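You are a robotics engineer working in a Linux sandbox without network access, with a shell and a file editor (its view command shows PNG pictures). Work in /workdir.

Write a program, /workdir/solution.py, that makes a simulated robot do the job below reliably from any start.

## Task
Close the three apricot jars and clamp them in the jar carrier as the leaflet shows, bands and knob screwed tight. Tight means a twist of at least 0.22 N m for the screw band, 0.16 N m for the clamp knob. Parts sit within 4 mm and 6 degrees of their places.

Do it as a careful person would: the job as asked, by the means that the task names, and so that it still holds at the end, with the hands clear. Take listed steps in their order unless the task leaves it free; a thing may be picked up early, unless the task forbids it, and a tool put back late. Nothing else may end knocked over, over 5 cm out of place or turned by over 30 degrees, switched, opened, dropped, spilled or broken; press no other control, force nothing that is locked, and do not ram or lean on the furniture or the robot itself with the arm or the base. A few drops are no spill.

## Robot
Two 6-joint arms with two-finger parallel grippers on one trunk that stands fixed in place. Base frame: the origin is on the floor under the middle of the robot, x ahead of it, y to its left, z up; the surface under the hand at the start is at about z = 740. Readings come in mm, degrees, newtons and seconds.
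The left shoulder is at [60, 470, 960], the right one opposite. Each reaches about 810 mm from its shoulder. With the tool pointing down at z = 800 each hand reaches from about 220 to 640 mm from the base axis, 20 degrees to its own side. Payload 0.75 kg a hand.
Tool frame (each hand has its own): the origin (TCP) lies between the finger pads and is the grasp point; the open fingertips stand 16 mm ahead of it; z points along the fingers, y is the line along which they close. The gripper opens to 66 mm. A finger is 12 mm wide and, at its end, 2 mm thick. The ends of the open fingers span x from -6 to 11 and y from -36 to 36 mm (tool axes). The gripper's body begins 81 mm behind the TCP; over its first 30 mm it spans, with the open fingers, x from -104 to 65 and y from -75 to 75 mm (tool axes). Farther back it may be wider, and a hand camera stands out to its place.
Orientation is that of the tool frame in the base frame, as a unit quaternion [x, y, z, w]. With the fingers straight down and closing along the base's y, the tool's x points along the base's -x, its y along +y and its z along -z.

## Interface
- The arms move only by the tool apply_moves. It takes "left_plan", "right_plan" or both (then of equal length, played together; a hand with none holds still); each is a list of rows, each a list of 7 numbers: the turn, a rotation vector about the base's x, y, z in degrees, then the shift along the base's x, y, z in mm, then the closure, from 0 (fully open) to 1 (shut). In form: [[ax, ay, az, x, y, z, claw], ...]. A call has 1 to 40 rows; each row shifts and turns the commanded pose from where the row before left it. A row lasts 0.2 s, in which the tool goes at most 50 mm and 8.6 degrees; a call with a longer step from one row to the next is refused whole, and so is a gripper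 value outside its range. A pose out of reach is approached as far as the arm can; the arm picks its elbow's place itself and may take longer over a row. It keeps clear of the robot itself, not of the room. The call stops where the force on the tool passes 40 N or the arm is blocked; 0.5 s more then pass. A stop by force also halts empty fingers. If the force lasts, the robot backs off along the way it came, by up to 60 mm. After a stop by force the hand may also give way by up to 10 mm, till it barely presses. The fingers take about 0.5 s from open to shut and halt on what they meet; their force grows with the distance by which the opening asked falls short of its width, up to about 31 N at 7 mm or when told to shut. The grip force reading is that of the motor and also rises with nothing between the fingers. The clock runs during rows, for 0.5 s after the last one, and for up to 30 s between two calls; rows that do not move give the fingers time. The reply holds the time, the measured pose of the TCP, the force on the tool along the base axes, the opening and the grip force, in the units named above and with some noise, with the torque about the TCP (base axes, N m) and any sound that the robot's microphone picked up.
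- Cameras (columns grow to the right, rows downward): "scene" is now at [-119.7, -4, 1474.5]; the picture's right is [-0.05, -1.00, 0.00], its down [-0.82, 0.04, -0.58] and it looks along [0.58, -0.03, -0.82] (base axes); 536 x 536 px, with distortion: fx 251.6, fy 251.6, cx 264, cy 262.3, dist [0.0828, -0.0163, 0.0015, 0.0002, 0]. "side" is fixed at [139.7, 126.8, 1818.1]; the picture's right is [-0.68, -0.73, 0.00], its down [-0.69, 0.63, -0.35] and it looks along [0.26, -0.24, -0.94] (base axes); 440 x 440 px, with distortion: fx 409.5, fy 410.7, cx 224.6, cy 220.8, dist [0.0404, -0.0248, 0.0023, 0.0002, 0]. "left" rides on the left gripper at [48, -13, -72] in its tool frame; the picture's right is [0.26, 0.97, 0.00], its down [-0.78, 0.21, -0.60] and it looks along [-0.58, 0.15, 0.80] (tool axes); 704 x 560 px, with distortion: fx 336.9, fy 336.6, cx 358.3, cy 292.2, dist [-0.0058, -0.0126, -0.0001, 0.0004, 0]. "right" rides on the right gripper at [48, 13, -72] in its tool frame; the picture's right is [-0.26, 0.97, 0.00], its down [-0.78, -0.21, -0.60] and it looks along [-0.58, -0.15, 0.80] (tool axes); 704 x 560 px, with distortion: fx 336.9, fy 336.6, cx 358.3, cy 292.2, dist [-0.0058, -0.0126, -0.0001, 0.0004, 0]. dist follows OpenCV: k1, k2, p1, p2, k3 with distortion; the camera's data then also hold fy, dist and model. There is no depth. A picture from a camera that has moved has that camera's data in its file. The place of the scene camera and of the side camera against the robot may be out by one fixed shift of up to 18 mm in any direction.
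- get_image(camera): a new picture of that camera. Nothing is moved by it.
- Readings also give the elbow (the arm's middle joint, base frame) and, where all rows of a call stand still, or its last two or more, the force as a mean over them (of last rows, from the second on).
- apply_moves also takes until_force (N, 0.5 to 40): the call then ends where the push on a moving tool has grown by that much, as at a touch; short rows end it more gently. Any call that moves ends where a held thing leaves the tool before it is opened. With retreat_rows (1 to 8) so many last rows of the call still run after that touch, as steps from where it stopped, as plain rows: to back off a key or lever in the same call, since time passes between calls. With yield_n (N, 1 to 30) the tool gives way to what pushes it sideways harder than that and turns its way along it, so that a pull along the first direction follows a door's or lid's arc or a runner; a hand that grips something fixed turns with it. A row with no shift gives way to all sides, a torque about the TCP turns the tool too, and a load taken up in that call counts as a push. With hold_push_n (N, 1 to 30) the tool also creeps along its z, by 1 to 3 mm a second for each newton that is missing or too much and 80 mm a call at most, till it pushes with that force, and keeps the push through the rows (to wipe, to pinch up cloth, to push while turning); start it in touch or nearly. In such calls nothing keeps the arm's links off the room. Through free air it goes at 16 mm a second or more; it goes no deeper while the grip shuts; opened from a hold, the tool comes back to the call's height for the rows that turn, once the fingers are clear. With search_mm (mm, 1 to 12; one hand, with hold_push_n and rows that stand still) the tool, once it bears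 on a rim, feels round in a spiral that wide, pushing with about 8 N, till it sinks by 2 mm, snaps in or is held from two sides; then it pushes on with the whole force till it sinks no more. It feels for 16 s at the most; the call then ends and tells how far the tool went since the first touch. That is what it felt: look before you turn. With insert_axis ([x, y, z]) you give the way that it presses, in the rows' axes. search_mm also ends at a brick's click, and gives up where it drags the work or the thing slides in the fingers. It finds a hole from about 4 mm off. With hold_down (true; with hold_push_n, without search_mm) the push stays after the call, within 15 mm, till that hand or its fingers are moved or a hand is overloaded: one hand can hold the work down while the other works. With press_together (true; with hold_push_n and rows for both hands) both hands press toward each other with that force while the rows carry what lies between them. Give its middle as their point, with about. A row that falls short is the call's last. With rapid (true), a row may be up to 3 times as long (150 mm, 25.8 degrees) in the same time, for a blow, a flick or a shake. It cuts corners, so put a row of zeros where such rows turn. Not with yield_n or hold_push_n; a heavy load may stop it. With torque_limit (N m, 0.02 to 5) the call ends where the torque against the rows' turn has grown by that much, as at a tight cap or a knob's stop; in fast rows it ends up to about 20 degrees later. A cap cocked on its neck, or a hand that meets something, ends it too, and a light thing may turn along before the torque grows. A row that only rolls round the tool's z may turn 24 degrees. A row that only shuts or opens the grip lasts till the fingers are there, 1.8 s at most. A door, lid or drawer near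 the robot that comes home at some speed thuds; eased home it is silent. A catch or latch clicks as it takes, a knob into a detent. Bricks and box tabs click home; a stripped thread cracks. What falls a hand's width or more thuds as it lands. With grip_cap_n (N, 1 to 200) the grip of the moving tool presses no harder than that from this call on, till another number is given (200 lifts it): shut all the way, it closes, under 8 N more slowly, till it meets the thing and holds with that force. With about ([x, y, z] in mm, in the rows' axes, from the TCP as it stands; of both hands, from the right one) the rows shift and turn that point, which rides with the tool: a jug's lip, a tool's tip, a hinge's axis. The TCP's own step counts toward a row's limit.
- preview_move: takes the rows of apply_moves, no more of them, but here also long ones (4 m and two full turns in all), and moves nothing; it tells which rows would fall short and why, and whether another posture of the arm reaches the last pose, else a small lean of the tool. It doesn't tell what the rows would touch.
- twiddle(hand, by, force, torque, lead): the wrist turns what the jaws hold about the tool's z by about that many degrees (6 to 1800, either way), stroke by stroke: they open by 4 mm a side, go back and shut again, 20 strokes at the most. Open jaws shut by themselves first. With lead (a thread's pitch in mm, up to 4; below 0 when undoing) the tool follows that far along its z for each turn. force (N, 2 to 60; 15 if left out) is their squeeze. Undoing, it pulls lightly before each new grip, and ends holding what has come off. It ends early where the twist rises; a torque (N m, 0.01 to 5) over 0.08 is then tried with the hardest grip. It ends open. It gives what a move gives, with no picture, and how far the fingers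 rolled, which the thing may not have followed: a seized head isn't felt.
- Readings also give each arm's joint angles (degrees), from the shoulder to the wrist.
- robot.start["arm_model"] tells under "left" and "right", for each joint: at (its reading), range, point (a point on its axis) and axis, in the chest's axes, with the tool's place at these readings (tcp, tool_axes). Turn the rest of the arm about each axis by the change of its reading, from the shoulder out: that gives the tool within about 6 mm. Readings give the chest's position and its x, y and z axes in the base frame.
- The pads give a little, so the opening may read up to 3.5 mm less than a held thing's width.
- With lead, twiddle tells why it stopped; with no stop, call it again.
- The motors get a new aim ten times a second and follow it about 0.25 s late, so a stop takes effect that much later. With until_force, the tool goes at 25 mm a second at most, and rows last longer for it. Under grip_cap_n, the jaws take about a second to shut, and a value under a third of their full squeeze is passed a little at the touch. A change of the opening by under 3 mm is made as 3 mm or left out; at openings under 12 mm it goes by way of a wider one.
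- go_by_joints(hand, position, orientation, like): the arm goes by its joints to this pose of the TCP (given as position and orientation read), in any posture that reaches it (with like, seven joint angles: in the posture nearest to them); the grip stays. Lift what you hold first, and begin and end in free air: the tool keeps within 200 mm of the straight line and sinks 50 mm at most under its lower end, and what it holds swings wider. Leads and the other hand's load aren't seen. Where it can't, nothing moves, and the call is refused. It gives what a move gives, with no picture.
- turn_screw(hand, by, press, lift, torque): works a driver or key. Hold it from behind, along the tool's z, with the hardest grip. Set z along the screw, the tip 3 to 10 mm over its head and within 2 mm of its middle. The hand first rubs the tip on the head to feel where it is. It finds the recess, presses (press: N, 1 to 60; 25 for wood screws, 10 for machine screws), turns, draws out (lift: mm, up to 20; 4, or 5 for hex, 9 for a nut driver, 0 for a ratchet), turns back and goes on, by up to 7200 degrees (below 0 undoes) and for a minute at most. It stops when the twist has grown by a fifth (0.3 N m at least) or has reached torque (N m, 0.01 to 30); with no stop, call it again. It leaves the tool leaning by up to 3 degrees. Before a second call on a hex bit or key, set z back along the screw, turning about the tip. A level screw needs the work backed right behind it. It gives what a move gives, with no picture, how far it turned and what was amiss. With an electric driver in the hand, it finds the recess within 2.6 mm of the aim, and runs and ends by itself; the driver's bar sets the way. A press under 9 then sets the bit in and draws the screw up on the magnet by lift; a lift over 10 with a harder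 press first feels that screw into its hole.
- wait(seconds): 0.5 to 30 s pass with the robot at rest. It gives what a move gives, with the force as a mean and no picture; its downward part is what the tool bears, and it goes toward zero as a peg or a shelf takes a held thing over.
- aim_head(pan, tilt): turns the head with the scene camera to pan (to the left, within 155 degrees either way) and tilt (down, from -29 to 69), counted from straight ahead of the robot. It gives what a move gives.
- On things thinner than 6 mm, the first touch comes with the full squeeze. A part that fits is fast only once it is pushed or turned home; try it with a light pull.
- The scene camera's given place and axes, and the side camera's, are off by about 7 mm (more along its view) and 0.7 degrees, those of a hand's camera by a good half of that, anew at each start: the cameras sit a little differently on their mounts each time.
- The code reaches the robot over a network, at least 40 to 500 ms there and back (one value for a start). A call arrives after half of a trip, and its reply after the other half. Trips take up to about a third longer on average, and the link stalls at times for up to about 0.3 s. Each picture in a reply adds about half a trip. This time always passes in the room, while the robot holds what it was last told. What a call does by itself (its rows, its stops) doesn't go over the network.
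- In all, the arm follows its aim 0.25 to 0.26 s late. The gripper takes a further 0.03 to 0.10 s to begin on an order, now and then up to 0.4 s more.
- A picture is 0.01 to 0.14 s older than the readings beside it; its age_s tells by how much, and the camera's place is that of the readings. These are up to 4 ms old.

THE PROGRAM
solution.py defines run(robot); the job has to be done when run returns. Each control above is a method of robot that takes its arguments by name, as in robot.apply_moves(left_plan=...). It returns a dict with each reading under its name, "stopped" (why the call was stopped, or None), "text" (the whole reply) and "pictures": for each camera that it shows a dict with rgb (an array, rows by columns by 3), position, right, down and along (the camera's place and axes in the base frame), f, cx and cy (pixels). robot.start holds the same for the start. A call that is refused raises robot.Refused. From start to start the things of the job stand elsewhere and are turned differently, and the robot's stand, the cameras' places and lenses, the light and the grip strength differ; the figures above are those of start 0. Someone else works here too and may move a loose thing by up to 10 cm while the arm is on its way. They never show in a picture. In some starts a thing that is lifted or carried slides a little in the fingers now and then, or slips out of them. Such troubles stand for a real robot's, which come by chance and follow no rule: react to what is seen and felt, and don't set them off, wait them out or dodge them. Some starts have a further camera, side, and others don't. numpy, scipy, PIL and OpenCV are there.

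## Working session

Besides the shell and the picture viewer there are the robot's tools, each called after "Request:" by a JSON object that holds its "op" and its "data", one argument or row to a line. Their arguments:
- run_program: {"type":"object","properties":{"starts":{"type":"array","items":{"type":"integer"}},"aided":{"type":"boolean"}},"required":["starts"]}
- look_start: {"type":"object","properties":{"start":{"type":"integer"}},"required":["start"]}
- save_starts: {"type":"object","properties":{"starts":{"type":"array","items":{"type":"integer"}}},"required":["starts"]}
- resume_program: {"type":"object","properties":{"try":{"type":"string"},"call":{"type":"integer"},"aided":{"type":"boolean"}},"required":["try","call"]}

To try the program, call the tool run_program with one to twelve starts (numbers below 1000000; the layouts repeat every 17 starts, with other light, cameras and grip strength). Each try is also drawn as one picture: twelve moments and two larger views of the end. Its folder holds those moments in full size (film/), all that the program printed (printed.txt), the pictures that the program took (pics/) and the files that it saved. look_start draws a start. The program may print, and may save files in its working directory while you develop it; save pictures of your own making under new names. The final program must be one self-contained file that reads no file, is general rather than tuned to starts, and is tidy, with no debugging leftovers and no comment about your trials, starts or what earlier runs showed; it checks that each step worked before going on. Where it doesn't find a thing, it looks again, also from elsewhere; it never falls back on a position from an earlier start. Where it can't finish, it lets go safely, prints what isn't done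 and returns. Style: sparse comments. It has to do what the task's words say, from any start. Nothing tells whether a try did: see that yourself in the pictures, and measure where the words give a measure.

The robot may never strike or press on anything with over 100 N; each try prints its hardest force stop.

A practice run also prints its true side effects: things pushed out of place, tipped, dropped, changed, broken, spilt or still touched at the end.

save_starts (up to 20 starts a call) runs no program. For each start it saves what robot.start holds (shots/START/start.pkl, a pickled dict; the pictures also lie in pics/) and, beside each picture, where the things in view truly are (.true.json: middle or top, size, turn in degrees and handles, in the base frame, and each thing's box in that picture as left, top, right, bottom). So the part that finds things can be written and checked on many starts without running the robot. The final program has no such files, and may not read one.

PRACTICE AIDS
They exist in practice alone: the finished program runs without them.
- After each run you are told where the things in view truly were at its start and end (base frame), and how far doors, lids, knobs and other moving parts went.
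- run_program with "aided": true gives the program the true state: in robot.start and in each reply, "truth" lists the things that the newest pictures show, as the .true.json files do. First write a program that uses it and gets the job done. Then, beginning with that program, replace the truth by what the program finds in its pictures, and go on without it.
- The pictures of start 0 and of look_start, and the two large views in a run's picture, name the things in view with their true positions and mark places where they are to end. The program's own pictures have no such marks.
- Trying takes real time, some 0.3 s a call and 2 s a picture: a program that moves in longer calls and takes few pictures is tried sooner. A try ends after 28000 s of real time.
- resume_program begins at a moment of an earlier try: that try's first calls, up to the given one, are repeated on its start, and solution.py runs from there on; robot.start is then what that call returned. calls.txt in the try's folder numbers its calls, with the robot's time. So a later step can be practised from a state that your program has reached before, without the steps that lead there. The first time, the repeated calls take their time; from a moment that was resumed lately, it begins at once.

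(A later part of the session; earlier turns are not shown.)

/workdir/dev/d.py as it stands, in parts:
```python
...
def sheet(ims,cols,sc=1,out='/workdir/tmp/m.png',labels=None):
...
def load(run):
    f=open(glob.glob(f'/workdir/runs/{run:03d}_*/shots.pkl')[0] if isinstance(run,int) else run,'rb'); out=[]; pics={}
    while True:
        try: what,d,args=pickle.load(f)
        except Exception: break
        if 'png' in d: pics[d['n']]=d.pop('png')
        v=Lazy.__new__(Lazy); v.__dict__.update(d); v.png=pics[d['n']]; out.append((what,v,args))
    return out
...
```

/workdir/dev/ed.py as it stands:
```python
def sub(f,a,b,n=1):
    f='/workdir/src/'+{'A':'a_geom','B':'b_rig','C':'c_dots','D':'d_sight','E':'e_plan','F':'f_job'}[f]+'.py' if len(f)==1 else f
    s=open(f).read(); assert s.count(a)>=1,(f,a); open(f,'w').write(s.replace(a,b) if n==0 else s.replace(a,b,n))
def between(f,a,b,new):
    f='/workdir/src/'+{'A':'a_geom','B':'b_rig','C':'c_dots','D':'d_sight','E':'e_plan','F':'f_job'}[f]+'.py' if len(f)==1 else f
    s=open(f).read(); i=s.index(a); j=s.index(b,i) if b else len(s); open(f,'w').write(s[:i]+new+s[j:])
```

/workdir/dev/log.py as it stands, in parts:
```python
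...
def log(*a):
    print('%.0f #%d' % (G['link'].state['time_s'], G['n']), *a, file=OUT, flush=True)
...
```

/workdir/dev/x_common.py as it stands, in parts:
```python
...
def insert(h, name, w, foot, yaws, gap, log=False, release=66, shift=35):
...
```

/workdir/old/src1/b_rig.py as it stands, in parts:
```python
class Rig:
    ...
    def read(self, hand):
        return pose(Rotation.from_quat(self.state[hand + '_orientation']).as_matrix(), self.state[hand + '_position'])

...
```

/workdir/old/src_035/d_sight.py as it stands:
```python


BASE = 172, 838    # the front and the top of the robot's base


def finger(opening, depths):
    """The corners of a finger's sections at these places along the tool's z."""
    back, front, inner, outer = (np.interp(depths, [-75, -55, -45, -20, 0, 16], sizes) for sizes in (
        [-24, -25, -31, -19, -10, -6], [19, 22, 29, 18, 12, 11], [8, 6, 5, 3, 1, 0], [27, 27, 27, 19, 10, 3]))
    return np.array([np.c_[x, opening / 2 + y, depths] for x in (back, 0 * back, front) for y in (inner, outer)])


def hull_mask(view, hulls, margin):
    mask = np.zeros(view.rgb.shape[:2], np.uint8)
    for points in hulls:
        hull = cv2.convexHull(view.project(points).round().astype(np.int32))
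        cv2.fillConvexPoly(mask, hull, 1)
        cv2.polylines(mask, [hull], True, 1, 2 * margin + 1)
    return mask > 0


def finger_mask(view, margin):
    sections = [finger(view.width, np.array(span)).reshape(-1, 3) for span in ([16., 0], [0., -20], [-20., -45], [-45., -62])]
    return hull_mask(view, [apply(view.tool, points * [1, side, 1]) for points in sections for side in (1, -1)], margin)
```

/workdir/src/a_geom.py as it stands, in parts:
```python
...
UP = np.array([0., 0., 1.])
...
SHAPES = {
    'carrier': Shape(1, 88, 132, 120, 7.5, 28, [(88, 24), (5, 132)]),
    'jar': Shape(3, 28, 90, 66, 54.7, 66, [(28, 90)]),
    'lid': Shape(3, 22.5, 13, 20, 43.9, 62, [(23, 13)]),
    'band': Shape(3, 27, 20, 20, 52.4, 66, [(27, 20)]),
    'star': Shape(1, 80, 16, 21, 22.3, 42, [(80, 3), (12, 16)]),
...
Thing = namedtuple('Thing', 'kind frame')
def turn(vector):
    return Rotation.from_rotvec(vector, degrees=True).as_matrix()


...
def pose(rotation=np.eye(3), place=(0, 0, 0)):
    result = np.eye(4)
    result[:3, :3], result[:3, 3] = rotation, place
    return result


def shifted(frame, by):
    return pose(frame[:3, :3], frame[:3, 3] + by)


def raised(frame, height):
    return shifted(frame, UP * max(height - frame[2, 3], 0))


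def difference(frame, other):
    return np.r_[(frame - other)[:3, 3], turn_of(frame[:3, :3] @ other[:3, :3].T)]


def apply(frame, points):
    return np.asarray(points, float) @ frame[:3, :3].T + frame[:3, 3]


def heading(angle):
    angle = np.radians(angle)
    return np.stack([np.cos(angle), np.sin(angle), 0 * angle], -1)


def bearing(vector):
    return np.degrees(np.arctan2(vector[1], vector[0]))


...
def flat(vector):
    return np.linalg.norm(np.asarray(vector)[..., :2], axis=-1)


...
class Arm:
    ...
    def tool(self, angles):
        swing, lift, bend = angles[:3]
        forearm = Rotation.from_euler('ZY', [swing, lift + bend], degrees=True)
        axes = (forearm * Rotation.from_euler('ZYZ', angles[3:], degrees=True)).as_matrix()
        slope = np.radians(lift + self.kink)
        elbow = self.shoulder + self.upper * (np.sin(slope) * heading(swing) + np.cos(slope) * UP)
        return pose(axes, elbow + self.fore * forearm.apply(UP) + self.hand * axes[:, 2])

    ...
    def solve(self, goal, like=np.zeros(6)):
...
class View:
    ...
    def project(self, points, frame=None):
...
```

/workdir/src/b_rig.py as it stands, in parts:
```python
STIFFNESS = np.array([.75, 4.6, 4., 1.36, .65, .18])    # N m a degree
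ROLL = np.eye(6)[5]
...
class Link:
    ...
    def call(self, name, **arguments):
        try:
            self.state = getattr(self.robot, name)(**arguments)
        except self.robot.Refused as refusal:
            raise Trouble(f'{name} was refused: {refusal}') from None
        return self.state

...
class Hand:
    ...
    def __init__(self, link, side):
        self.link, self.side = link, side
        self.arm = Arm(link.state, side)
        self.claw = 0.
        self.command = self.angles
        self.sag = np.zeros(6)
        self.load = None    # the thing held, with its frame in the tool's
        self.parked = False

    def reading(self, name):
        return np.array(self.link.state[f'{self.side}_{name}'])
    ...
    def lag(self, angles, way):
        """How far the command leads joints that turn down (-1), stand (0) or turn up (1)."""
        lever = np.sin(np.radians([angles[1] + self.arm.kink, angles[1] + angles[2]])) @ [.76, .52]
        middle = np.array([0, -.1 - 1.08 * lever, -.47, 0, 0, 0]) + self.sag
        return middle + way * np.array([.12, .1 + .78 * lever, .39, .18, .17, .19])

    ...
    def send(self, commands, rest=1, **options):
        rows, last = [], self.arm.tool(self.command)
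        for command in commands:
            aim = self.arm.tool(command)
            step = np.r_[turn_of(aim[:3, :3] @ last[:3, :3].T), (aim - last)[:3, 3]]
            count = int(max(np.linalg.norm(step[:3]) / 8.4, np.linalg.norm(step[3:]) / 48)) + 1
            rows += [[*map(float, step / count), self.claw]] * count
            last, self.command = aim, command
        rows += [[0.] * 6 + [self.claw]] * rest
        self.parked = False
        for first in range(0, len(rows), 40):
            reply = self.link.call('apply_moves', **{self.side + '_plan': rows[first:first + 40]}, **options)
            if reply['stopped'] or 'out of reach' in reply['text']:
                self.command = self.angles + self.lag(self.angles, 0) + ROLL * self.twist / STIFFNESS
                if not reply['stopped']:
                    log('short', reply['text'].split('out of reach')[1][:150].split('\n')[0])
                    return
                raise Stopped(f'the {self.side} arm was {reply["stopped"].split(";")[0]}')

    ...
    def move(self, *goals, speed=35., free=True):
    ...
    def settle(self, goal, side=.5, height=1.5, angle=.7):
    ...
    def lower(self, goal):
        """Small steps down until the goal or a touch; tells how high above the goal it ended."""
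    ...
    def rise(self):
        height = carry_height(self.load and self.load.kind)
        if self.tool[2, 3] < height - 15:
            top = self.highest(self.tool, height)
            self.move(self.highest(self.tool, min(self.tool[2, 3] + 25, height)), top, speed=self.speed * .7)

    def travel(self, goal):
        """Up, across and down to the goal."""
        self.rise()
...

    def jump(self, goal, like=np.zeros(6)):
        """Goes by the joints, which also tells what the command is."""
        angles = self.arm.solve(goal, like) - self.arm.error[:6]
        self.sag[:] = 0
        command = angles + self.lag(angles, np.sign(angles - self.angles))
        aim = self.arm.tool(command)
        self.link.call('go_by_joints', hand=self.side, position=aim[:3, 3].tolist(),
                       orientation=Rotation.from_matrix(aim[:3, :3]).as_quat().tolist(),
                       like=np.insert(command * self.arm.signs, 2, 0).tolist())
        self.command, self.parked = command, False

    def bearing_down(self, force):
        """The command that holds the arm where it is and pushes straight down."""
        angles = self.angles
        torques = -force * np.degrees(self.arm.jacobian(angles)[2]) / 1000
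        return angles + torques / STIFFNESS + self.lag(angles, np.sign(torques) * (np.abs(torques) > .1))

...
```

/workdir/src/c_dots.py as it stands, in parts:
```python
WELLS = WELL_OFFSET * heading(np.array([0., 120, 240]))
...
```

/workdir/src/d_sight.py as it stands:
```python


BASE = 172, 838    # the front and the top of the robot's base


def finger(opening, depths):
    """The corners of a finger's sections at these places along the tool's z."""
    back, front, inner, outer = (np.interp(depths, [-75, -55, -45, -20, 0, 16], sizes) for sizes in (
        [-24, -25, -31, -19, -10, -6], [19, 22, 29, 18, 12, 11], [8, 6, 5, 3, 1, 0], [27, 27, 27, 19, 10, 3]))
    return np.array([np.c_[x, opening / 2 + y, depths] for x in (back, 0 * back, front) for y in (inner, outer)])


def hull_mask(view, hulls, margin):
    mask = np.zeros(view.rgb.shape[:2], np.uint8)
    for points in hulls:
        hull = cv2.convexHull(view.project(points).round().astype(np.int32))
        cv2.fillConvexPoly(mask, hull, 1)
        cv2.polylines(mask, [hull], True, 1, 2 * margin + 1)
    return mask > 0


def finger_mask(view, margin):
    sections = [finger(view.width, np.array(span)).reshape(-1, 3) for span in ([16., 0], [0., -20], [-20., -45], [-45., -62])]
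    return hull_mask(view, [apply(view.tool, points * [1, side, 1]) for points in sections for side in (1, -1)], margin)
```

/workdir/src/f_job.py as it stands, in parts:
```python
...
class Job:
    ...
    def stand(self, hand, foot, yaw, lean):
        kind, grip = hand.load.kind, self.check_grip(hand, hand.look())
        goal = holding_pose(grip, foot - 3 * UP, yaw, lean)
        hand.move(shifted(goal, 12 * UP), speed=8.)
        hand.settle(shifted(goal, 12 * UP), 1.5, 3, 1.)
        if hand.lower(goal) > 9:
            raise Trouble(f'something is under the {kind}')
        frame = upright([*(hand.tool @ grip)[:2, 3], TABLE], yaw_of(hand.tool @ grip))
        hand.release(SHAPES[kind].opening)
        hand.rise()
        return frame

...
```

```bash
cd /workdir; for s in 0 3 5 8 9 10 12 14; do echo -n "$s: "; grep -E "stroke|pull" runs/041_start$s/out.txt | awk '{ if (NF>5 || $3=="pull") {printf "[%s", $4; for(i=(NF>9?NF-4:5);i<=NF;i++) printf " %.2f", $i; printf "] "} }' | sed 's/\.[0-9]\{6,\}//g'; echo; done; grep -h sits runs/041_start{0,3,5,8,9,10,12,14}/out.txt | awk '{print $4}' | sort | uniq -c
```

```text
0: [100 -0.24 -0.01 0.19 0.31 0.43] [104 0.15 0.22 0.25 0.35 0.36] [6 0.13 0.17 0.23 0.31 0.39] [106 -0.19 -0.07 0.17 0.31 0.44] [271 0.20] [34 0.22 0.21 0.20 0.22 0.29] 
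3: [99 -0.64 0.03 0.20 0.36] [109 -0.10 0.06 0.24 0.41] [100 -0.66 -0.02 0.17 0.32 0.48] [271 0.20] [32 -0.30 -0.05 0.05 0.24 0.29] 
5: [8 -0.34 -0.07 0.11 0.27 0.52] [110 0.24 0.35] [98 -0.42 -0.05 0.07 0.30 0.44] [271 0.10] [35 -0.40 -0.07 0.12 0.24 0.38] 
8: [110 0.32 0.39] [103 -0.43 -0.06 0.10 0.25 0.41] [109 -0.08 0.10 0.26 0.37] [271 0.20] [25 0.02 0.01 0.01 0.04 -0.04] [277 0.18 0.25 0.25 0.22 0.30] 
9: [75 -0.01 -0.04 0.02 -0.01 -0.01] [39 -0.18 0.02 0.18 0.41] [112 0.17 0.30 0.36] [7 -0.40 -0.01 0.14 0.24 0.39] [271 0.30] [234 0.02 -0.01 -0.03 -0.04 0.00] [83 -0.11 0.00 0.13 0.37] 
10: [106 -0.50 -0.07 0.10 0.34 0.49] [9 -0.63 -0.08 0.05 0.32 0.46] [109 -0.07 0.13 0.24 0.50] [271 -0.01] [63 -0.07 -0.01 -0.01 -0.00 -0.00] [275 -0.02 -0.00 -0.04 -0.03 -0.03] [238 -0.06 0.07 0.26 0.28 0.35] 
12: [4 -0.48 -0.11 0.05 0.15 0.46] [11 0.19 0.26 0.24 0.29 0.39] [99 0.16 0.19 0.17 0.24 0.38] [271 0.30] [195 -0.36 0.00 0.16 0.28 0.32] 
14: [105 -0.51 -0.02 0.11 0.30 0.41] [105 -0.41 -0.05 0.04 0.28 0.49] [106 0.07 0.20 0.25 0.31 0.36] [271 0.30] [31 -0.03 0.00 0.02 -0.00 0.01] [37 -0.05 0.03 -0.00 -0.01 0.03] [40 0.00 -0.03 -0.00 0.00 0.04] [204 -0.37 -0.07 0.05 0.21 0.36] 
     24 band
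     24 jar
      8 knob
     24 lid
      8 star
```

```bash
cd /workdir; python - <<'E'
exec(open('/workdir/dev/ed.py').read())
sub('B',"        self.parked = False\n\n    def reading","        self.parked, self.unsure = False, False\n\n    def reading")
sub('B',"+ ROLL * self.twist / STIFFNESS\n","+ ROLL * self.twist / STIFFNESS\n                self.unsure = True\n")
sub('B',"""top, speed=self.speed * .7)
""","""top, speed=self.speed * .7)
        if self.unsure:
            self.jump(shifted(self.tool, 3 * UP), self.angles)
""")
between('B',"    def jump(self","    def bearing_down",'''    def jump(self, goal, like=np.zeros(6), halvings=2):
        """Goes by the joints, which also tells what the command is."""
        angles = self.arm.solve(goal, like) - self.arm.error[:6]
        self.sag[:] = 0
        command = angles + self.lag(angles, np.sign(angles - self.angles) * (np.abs(angles - self.angles) > .1))
        aim = self.arm.tool(command)
        try:
            self.link.call('go_by_joints', hand=self.side, position=aim[:3, 3].tolist(),
                           orientation=Rotation.from_matrix(aim[:3, :3]).as_quat().tolist(),
                           like=np.insert(command * self.arm.signs, 2, 0).tolist())
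        except Trouble:
            if not halvings:
                raise
            log('halving')
            halfway = (self.angles + angles) / 2
            self.jump(raised(self.arm.tool(halfway), max(goal[2, 3], self.tool[2, 3])), halfway, halvings - 1)
            return self.jump(goal, like, halvings - 1)
        self.command, self.parked, self.unsure = command, False, False

''')
sub('F',"        if hand.lower(goal) > 9:","        if hand.lower(goal) > (25 if kind == 'carrier' else 9):")
sub('F',"hand.move(shifted(goal, 12 * UP), speed=8.)\n        hand.settle(shifted(goal, 12 * UP), 1.5, 3, 1.)","above = shifted(goal, UP * (20 if kind == 'carrier' else 12))\n        hand.move(above, speed=8.)\n        hand.settle(above, 1.5, 3, 1.)")
E
cat > dev/ds.py <<'E'
exec(open('/workdir/dev/d.py').read())
FULL=['041_start%d'%s for s in (0,3,5,8,9,10,12,14)]+['035_start1','035_start11','032_start2']
PART=['041_start%d'%s for s in (4,7,13,16)]+['040_start6','036_start15']
_C={}
def recs(r):
    if r not in _C: _C[r]=load(f'/workdir/runs/{r}/shots.pkl')
    return _C[r]
def pick(what=None,kind=None,tag='',runs=FULL,held=None):
    for r in runs:
        for w,v,a in recs(r):
            if (what is None or w==what) and tag in v.tag and (kind is None or a[0]==kind) and (held is None or a[3]==held):
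                v.run=r.split('start')[1]; yield v,a
def first(it,k=0):
    d={}
    for v,a in it: d.setdefault(v.run,[]).append((v,a))
    return [x[min(k,len(x)-1)] for x in d.values()]
def crop(v,p,r,img=None):
    img=v.rgb if img is None else img; c=v.project(p).round().astype(int)
    img=np.pad(img,[(400,400),(400,400)]+[(0,0)]*(img.ndim-2)); return img[c[1]-r+400:c[1]+r+400,c[0]-r+400:c[0]+r+400]
E
cat > dev/t10.py <<'E'
exec(open('/workdir/dev/ds.py').read())
ims=[];L=[]
for kind in ('jar','lid','band','knob'):
    for v,a in first(pick('measure',kind,'grab',FULL[:8],False)):
        ims.append(crop(v,a[1][:3,3]+UP*SHAPES[kind].height*(.7 if kind=='jar' else .5),100));L.append(v.run)
    for v,a in first(pick('measure',kind,'offer',FULL[:8],True),1):
        ims.append(cv2.resize(crop(v,a[1][:3,3]+UP*SHAPES[kind].height*(.8 if kind=='jar' else .5),150),(200,200),interpolation=cv2.INTER_AREA));L.append(v.run)
sheet(ims,8,.9,labels=L)
E
python dev/t10.py
```

```text
(no output)
```

View /workdir/tmp/m.png

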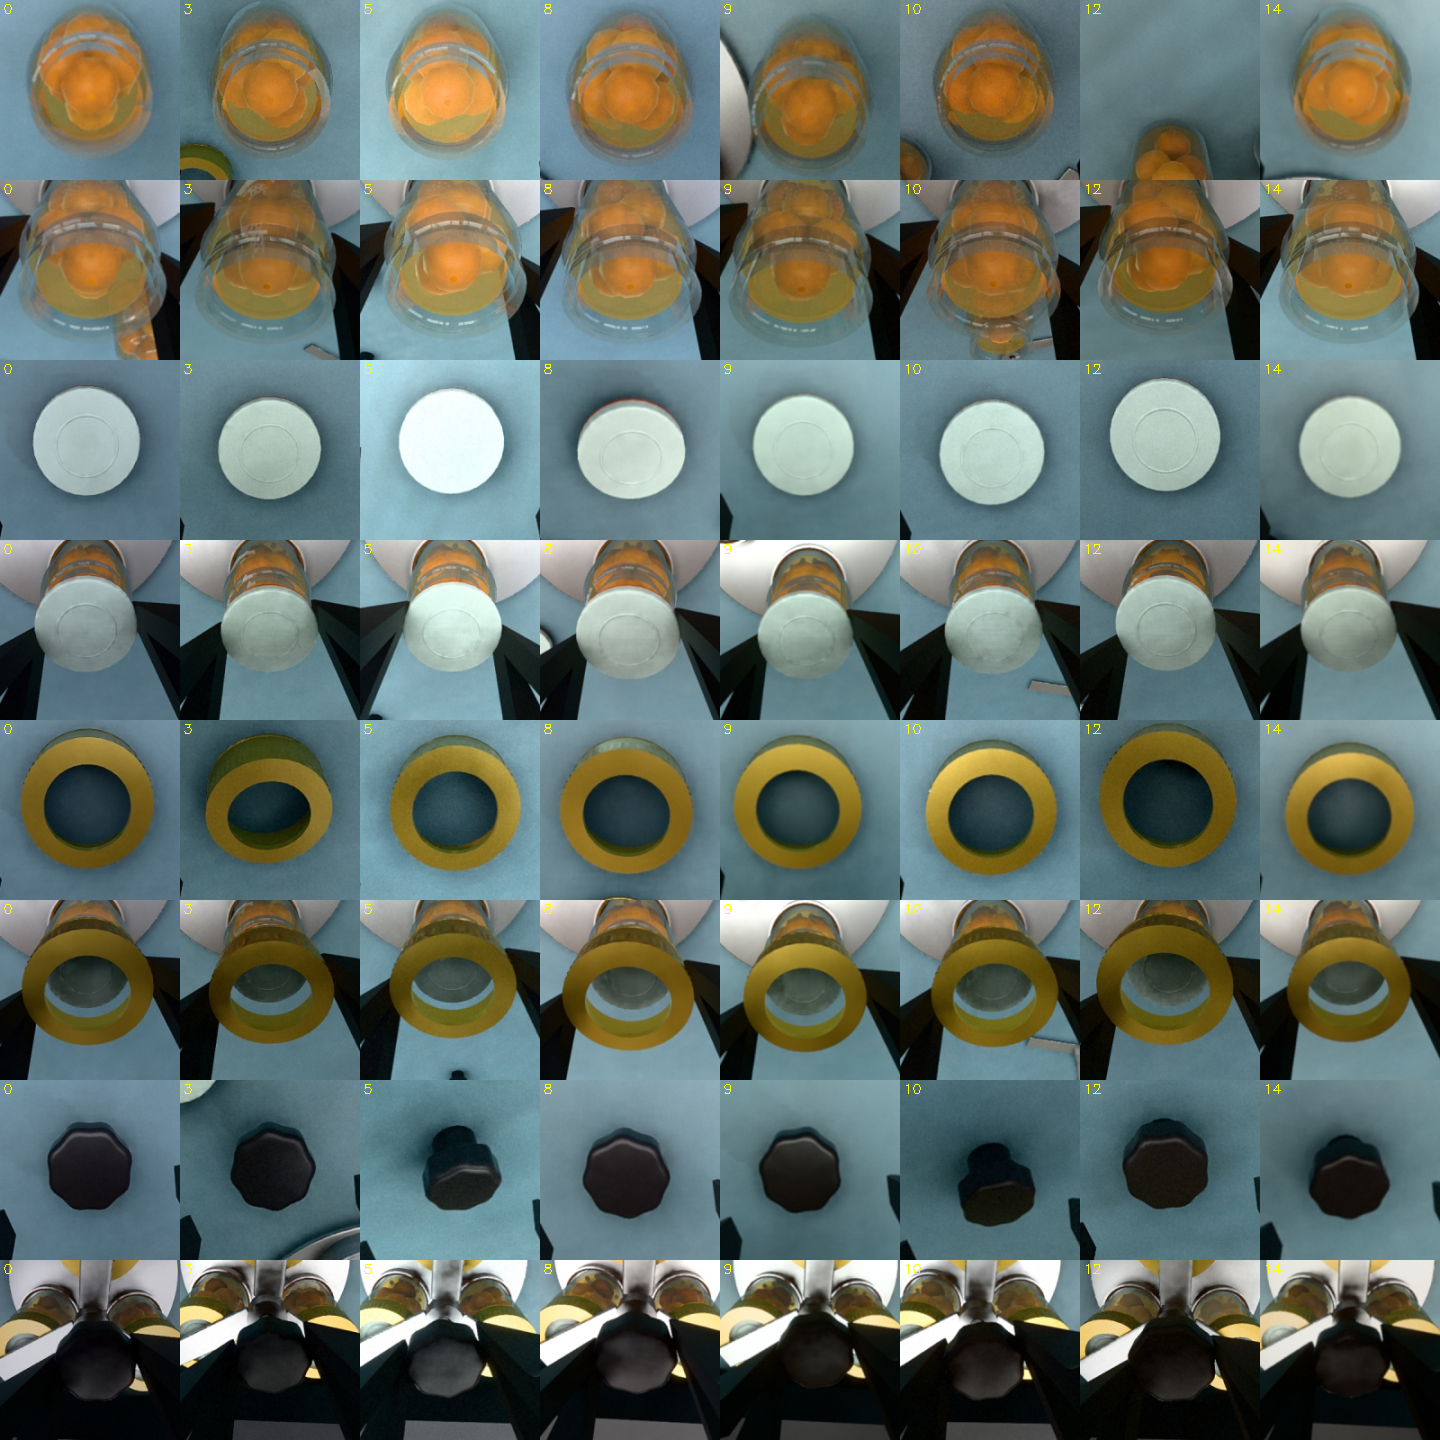

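```bash
cd /workdir; cat > dev/t10.py <<'E'
exec(open('/workdir/dev/ds.py').read())
ims=[];L=[]
for r in ('041_start3','041_start10','041_start12'):
    X=[(v,a) for v,a in pick('carrier',None,'inspect',[r])]
    for n,k in ((0,-1),(2,-1),(5,-1),(9,-1),(10,-1),(11,0)):
        v,a=[x for x in X if len(x[1][1])==n][k]
        ims.append(v.rgb[:400,150:570]);L.append('%s %d'%(v.run,n))
sheet(ims,6,.62,labels=L)
E
python dev/t10.py
```

```text
(no output)
```

View /workdir/tmp/m.png

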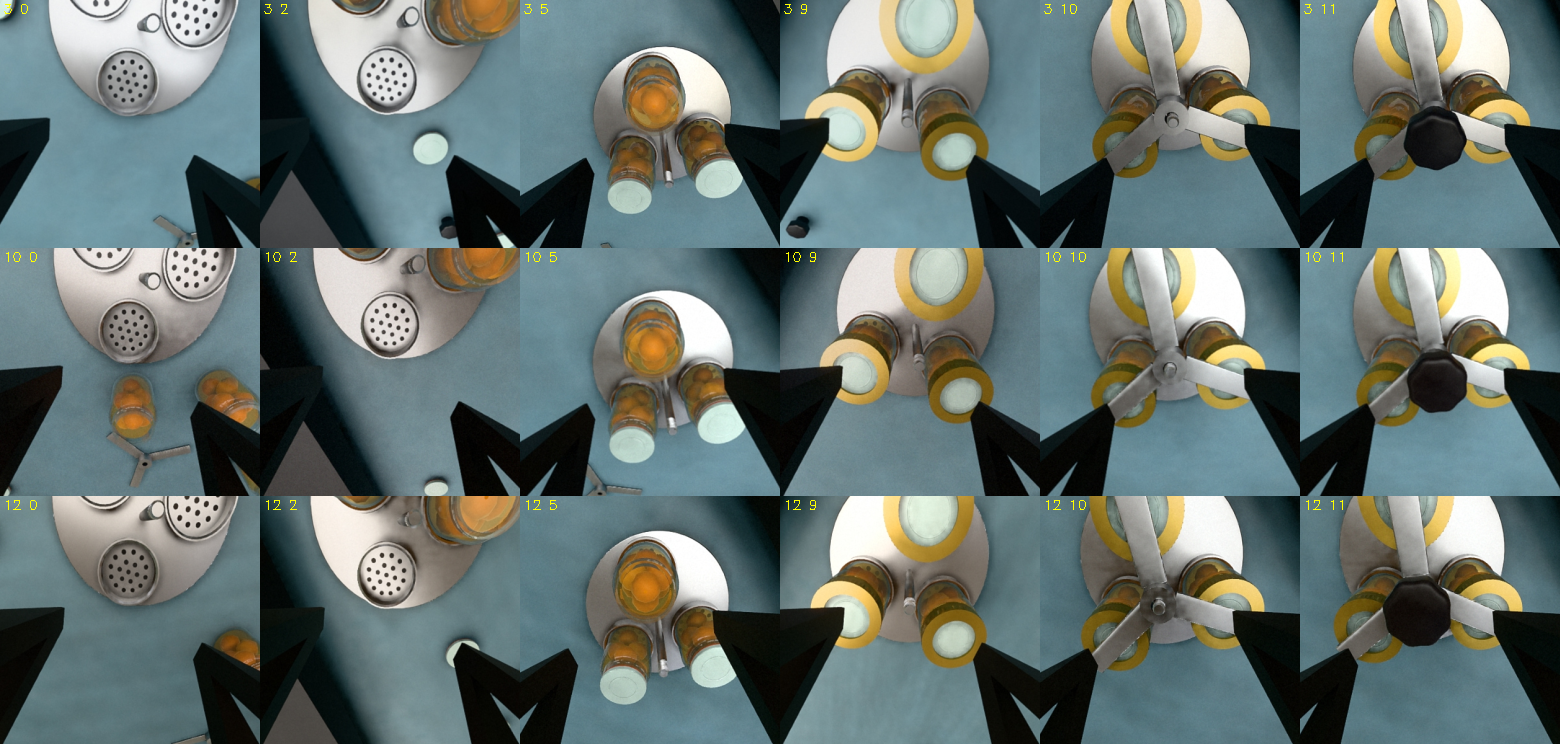

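```bash
cd /workdir; cat > dev/t10.py <<'E'
exec(open('/workdir/dev/ds.py').read())
ims=[];L=[]
def fl(v,a,r,s): 
    c=crop(v,a[1][:3,3]+UP*SHAPES[a[0]].height*.6,r).astype(float); c=255*(c/255)**.6
    return cv2.resize(c,(s,s))
for v,a in first(pick('measure','knob','fit/pick',FULL[:4],True)): ims.append(fl(v,a,110,330))
for v,a in first(pick('measure','star','offer',FULL[:4],True),1): ims.append(cv2.resize(crop(v,a[1][:3,3]+UP*10,110),(330,330)))
for v,a in first(pick('measure','jar','fit/pick',FULL[:4],True)): ims.append(cv2.resize(crop(v,a[1][:3,3]+UP*55,190),(330,330)))
sheet(ims,4,1)
E
python dev/t10.py
```

```text
(no output)
```

View /workdir/tmp/m.png

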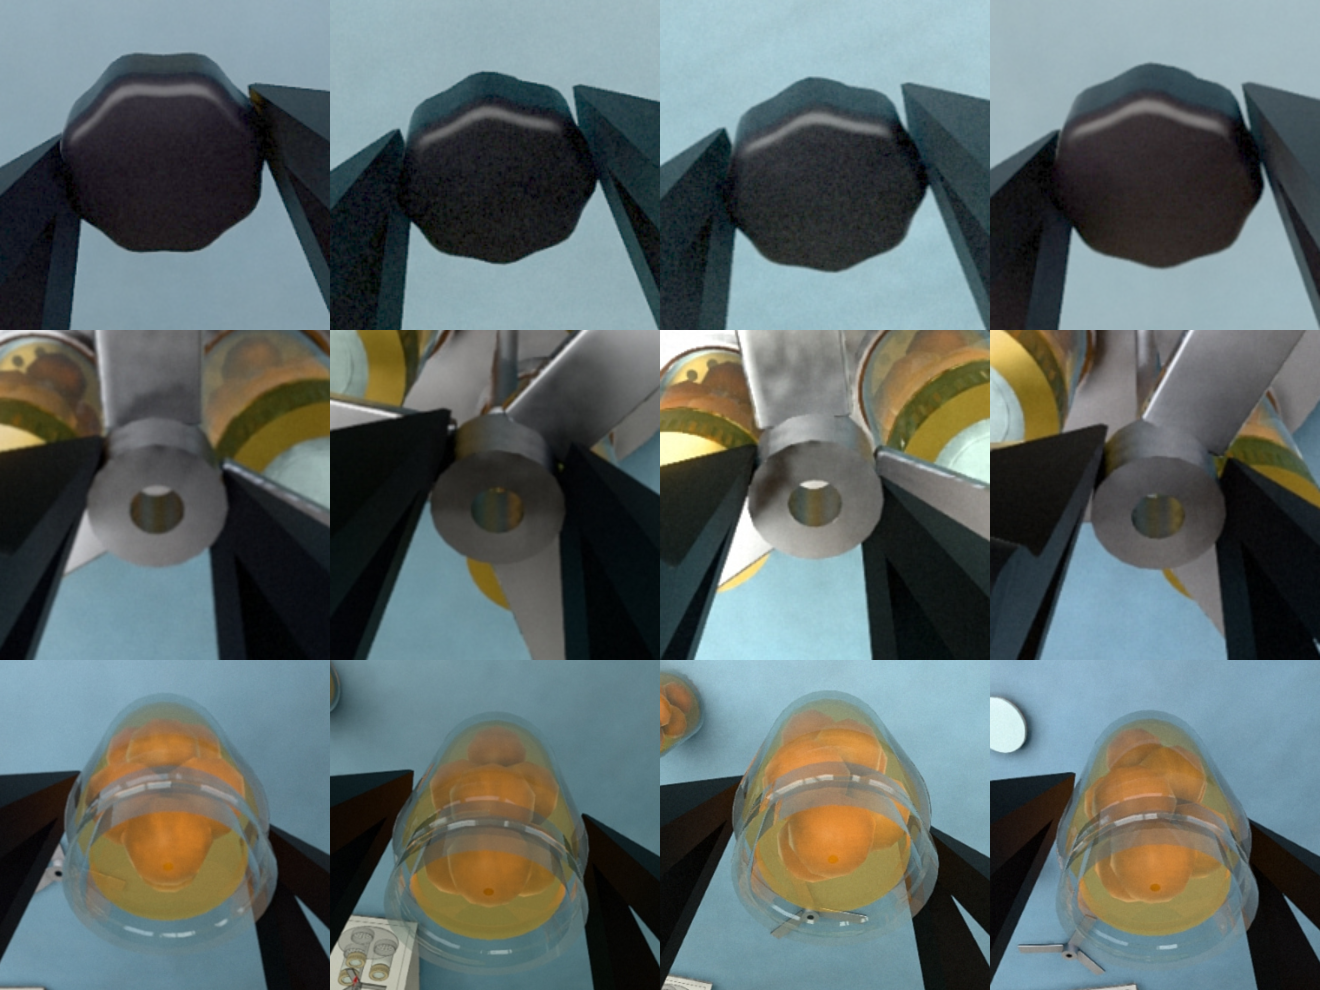

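```bash
cd /workdir; cp src/d_sight.py old/d_sight_0.py; cat >> src/d_sight.py <<'E'


def prepare_view(view):
    """Brightness and warmth, which is zero on the blue table in any light, and their slopes."""
    if not hasattr(view, 'slopes'):
        rgb = cv2.GaussianBlur(view.rgb.astype(np.float32), (0, 0), .9)
        red, green, blue = np.moveaxis(rgb[::4, ::4][(rgb[::4, ::4, 1] > 50) & (rgb[::4, ::4, 2] > 1.08 * rgb[::4, ::4, 0])], -1, 0)
        ratio = np.median(red / blue) if len(red) > 200 else .72
        layers = np.dstack([rgb.mean(2), rgb[..., 0] - ratio * rgb[..., 2]])
        scale = 8 * (cv2.GaussianBlur(layers[..., 0], (0, 0), 6) + 25)
        view.slopes = np.dstack([cv2.Sobel(layers, -1, 1, 0), cv2.Sobel(layers, -1, 0, 1)]) / scale[..., None]
        view.smooth, view.ratio = rgb, ratio
    return view


# An edge is a row of place, direction, outward direction and cue: the weights of brightness and warmth inside it, and
# whether their signs count.
ANY, WARM, DARK = (1, 1, 0), (0, 1.5, 1), (-1, 0, 1)
P = dict(jr=25., j0=5., j1=68., lr=22.5, l0=3., l1=13., br=27., bh=17., b1=20., b0=0., kr=17.3, k0=16., k1=27., kl=.7, ks=10.,
         hr=12., hh=4.7, h1=16., aw=8.5, az=2., al=80., pr=88., p0=0., p1=8., wr=31., wz=24., sr=4., s1=132., gr=28., g0=2., g1=70.)


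def edge_rows(places, directions, outward, cue):
    return np.hstack(np.broadcast_arrays(places, directions, outward, cue))


def ring(radius, z, cue, count=48, lobes=0.):
    angles = np.arange(count) * 360. / count
    out, wave = heading(angles), np.radians(8 * angles)[:, None]
    return edge_rows((radius + lobes * np.cos(wave)) * out + z * UP,
                     radius * heading(angles + 90) - 8 * lobes * np.sin(wave) * out, out, cue)


def line(start, end, outward, cue, count=8):
    return edge_rows(np.linspace(start, end, count), np.subtract(end, start), outward, cue)


def contour(eye, radius, low, high, cue, count=48, lobes=0.):
    """The outline of an upright cylinder as it is seen from the eye."""
    parts = []
    for z, cap in ((low, -1), (high, 1)):
        rim = ring(radius, z, cue, count, lobes)
        rim = rim[(rim[:, 6:9] @ eye > radius) != (cap * (eye[2] - z) > 0)]
        parts.append(rim + cap * np.eye(12)[8])
    if flat(eye) > radius and high - low > 20:
        for side in (-1, 1):
            out = heading(bearing(eye) + side * np.degrees(np.arccos(radius / flat(eye))))
            parts.append(line(radius * out + low * UP, radius * out + high * UP, out, cue, 12))
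    return np.vstack(parts)


def edges_of(kind, eye):
    if kind == 'jar':
        parts = [contour(eye, P['jr'], P['j0'], P['j1'], WARM)]
    elif kind == 'lid':
        parts = [contour(eye, P['lr'], P['l0'], P['l1'], ANY, 64)]
    elif kind == 'band':
        parts = [ring(P['br'], P['b1'], ANY), ring(P['bh'], P['b1'], ANY)]
    elif kind == 'knob':
        parts = [contour(eye, P['kr'], P['k0'], P['k1'], DARK, 80, P['kl'])]
    elif kind == 'star':
        parts = [ring(P['hr'], P['h1'], ANY, 32), ring(P['hh'], P['h1'], ANY, 24)]
        for angle in (0., 120., 240.):
            out, side = heading(angle), heading(angle + 90)
            root, tip = 16 * out + P['az'] * UP, P['al'] * out + P['az'] * UP
            parts += [line(root + way * P['aw'] * side, tip - 3 * out + way * P['aw'] * side, way * side, ANY) for way in (-1, 1)]
            parts.append(line(tip - 5 * side, tip + 5 * side, out, ANY, 3))
    else:
        parts = [contour(eye, P['pr'], P['p0'], P['p1'], WARM, 96), ring(P['sr'], P['s1'], ANY, 12)]
        parts += [ring(P['wr'], P['wz'], ANY, 24) + np.r_[well, np.zeros(9)] for well in WELLS]
    return np.vstack(parts)


SOLIDS = {'jar': (28, 1, 88), 'lid': (21.5, 1, 12), 'band': (26, 1, 19), 'star': (11, 1, 15), 'knob': (16, 17, 26)}


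def is_hidden(eye, places, things):
    """Which places have one of the things between them and the eye."""
    hidden = np.zeros(len(places), bool)
    for kind, frame in things:
        if kind in SOLIDS:
            radius, low, high = SOLIDS[kind]
            start, ends = apply(np.linalg.inv(frame), eye), apply(np.linalg.inv(frame), places)
            rays = ends - start
            first, last = np.sort(([[low], [high]] - start[2]) / np.where(rays[:, 2] == 0, 1e-9, rays[:, 2]), 0).clip(0, 1)
            nearest = np.clip(-rays[:, :2] @ start[:2] / (flat(rays) ** 2 + 1e-9), first, last)
            hidden |= (first < last) & (flat(start + nearest[:, None] * rays) < radius)
    return hidden


def visible_edges(view, parts, frame, blockers, mask):
    """Places, pixels, outward normals and cues of the edges in sight; the parts' frames are given in the frame."""
    eye, found = view.pose[:3, 3], []
    things = [Thing(kind, frame @ local) for kind, local in parts]
    for thing in things:
        rows = edges_of(thing.kind, apply(np.linalg.inv(thing.frame), eye))
        rows[:, :9] = (rows[:, :9].reshape(-1, 3) @ thing.frame[:3, :3].T).reshape(-1, 9)
        rows[:, :3] += thing.frame[:3, 3]
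        others = [other for other in things + blockers if other is not thing or thing.kind == 'star']
        found.append(rows[~is_hidden(eye, rows[:, :3], others)])
    places, directions, outward, cues = np.split(np.vstack(found), 4, 1)
    pixels = view.project(places)
    normals = (view.project(places + .01 * directions) - pixels) @ [[0, 1], [-1, 0]]
    normals *= np.sign(np.sum(normals * (view.project(places + outward) - pixels), 1))[:, None]
    normals /= flat(normals)[:, None] + 1e-9
    seen = np.all((pixels > 4) & (pixels < np.array(mask.shape[::-1]) - 5), 1)
    seen[seen] = ~mask[tuple(pixels[seen].round().astype(int).T[::-1])]
    return places[seen], pixels[seen], normals[seen], cues[seen]


def edge_strength(slopes, pixels, normals, cues):
    """How well the picture shows each edge at each of its pixels."""
    found = cv2.remap(slopes, pixels.astype(np.float32), None, cv2.INTER_LINEAR)
    x, y = normals.T[..., None, None]
    across, along = -found[..., :2] * x - found[..., 2:] * y, found[..., :2] * y - found[..., 2:] * x
    across, along = (np.where(cues[:, 2:], np.sum(part * cues[:, None, :2], -1), flat(part)) for part in (across, along))
    return np.maximum(across - .5 * np.abs(along), 0)


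def fit_edges(view, parts, guess, spread, blockers, mask):
    """The frame near the guess whose edges match the picture, and the share of them that is seen."""
    slopes = prepare_view(view).slopes
    spread = np.array(spread, float)[[0, 0, 1, 2, 2, 3]] + 1e-3
    pivot = apply(guess, UP * SHAPES[parts[0][0]].height * .7 * (parts[0][0] != 'carrier'))

    def moved(change):
        return pose(turn(change[3:]), pivot + change[:3]) @ shifted(guess, -pivot)

    def sample(change):
        places, pixels, normals, cues = visible_edges(view, parts, moved(change), blockers, mask)
        steps = [np.broadcast_to(axis, places.shape) for axis in np.eye(3)]
        steps += [np.cross(np.radians(axis), places - pivot - change[:3]) for axis in np.eye(3)]
        return pixels, normals, cues, np.stack([view.project(places + step) - pixels for step in steps], -1)

    change = np.zeros(6)
    pixels, normals, cues, motion = sample(change)
    if len(pixels) < 15:
        return guess, 0.
    blurred = cv2.GaussianBlur(slopes, (0, 0), 1.6)
    pace = 3 / np.maximum(np.sqrt(np.mean(np.einsum('ni,nij->nj', normals, motion) ** 2, 0)) * 1.4, 1e-3)
    counts = (3 * spread / pace).astype(int) * [1, 1, 1, 0, 0, 1]
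    grid = np.stack(np.meshgrid(*[np.arange(-n, n + 1) * step for n, step in zip(counts, pace)]), -1).reshape(-1, 6)
    grid = grid[np.linalg.norm(grid / spread, axis=1) < 3.2][:32000]
    strength = edge_strength(blurred, pixels[:, None] + grid @ motion.transpose(0, 2, 1), normals, cues)
    change = grid[np.argmax(np.mean(strength / (strength + .015), 0) - .006 * np.sum((grid / spread) ** 2, 1))]
    for reach in (8, 6, 4, 3, 2, 2):
        pixels, normals, cues, motion = sample(change)
        if len(pixels) < 15:
            return guess, 0.
        offsets = np.linspace(-reach, reach, 33)
        strength = edge_strength(slopes, pixels[:, None] + offsets[:, None] * normals[:, None], normals, cues)
        peaks = strength * (strength >= ndimage.maximum_filter1d(strength, 3, 1))
        peaks[:, [0, -1]] = 0
        quality = peaks / (peaks + .02)
        best = np.argmax(quality * np.exp(-.5 * (offsets / reach) ** 2), 1)
        quality, misses, motion = quality[np.arange(len(best)), best], offsets[best], np.einsum('ni,nij->nj', normals, motion)
        step = np.zeros(6)
        for _ in range(4):
            weights = quality / (1 + ((misses - motion @ step) / (reach / 3)) ** 2) / 2
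            step = np.linalg.solve(motion.T * weights @ motion + np.diag(spread ** -2), motion.T * weights @ misses - change / spread ** 2)
        change = change + step
    view.debug = pixels, normals, misses - motion @ step, quality
    return moved(change), np.mean((quality > .3) & (np.abs(misses - motion @ step) < 1.3))
E
cat > dev/vv.py <<'E'
exec(open('/workdir/dev/ds.py').read())
def draw(v,p,r,s):
    px,n,m,q=v.debug; c=v.project(p).round().astype(int); k=s/(2*r)
    im=cv2.resize(crop(v,p,r),(s,s),interpolation=cv2.INTER_CUBIC); im=(255*(im/255)**.8).astype(np.uint8)
    for a,b,qq in zip(px,m,q):
        u=((a-c+r+.5)*k-.5); cv2.circle(im,tuple((u*16).round().astype(int)),16,(0,255,0) if qq>.3 and abs(b)<1.3 else (255,0,0),-1,cv2.LINE_AA,4)
    return im
E
cat > dev/t10.py <<'E'
exec(open('/workdir/dev/vv.py').read())
ims=[];L=[]
for kind,r in (('jar',110),('lid',80),('band',90),('knob',70),('star',130)):
  for tag,held,k in (('grab',False,1),('fit/pick',True,1.6),('offer',True,1.6)):
    for v,a in first(pick('measure',kind,tag,[FULL[1],FULL[4]],held)):
        t=time.time()
        f,s=fit_edges(v,[(kind,np.eye(4))],a[1],a[2],[],finger_mask(v,1))
        ims.append(draw(v,f[:3,3]+UP*SHAPES[kind].height*.6,int(r*k),250));L.append('%s %.2f %.2fs'%(v.run,s,time.time()-t)); print(kind,tag,difference(f,a[1]))
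sheet(ims,6,1,labels=L)
E
python dev/t10.py | tr '\n' ';' | tr -s ' '
```

```text
jar grab [-1. -1.8 0.8 0. -0. -0. ];jar grab [ 4.5 -2.7 1.7 -0. -0. 0. ];jar fit/pick [ 3.8 -0.7 6.9 -0.4 0.1 0. ];jar fit/pick [ 2.5 -3.3 8.8 0.6 0.5 0. ];jar offer [ 2.8 0.1 7.4 -0.2 0.9 0. ];jar offer [ 3.6 -0.3 8.9 -0.2 1.3 0. ];lid grab [ 0.2 -0.6 -0.4 -0. 0. 0. ];lid grab [-1.3 -3.6 -0.3 -0. -0. 0. ];lid fit/pick [-0.1 -0.1 -0.4 -0.4 1. -0. ];lid fit/pick [-1.5 -0.9 -0.3 -0.1 0.8 -0. ];lid offer [ 0.1 -0.5 -0.1 0.3 2.6 -0. ];lid offer [-1.8 -3. -2.1 -0.4 2. -0. ];band grab [-0.7 -2.5 -1. -0. -0. -0. ];band grab [-2.2 -5.2 -0.2 -0. -0. 0. ];band fit/pick [-4.6 0.8 4.1 -0.7 2. 0. ];band fit/pick [-4. -1.8 1.4 -3. 1.3 0. ];band offer [-5.1 -0.9 5.4 -1. 1.6 0. ];band offer [-5.9 -4.1 2.9 -1.8 4.3 0. ];knob grab [-2. -1.3 -1.2 -0. 0. -1.9];knob grab [-0.5 -4.5 0.2 -0. -0. 3.1];knob fit/pick [-1.1 -1.3 0.4 -0.5 0.2 0.2];knob fit/pick [-0.7 0. -2.4 -0.2 0.6 -1. ];knob offer [ 1.4 -0.7 1.7 -0.6 0.5 0.1];knob offer [-0.4 5.6 6.2 1.5 1.3 1.5];star grab [ 0.9 -2.2 -0.7 -0. -0. -1.1];star grab [ 7.2 -8.6 -0.4 0. -0. -0.4];star fit/pick [ 2.8 -1.2 -0.4 -0.5 -0.5 -0.8];star fit/pick [ 8. -3.7 -0. -0. 0.1 -3.3];star offer [ 2.7 -1.7 -1. -0.6 -0.2 -0.9];star offer [-0.7 -7.2 0.6 1.2 0.9 -0.5];
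```

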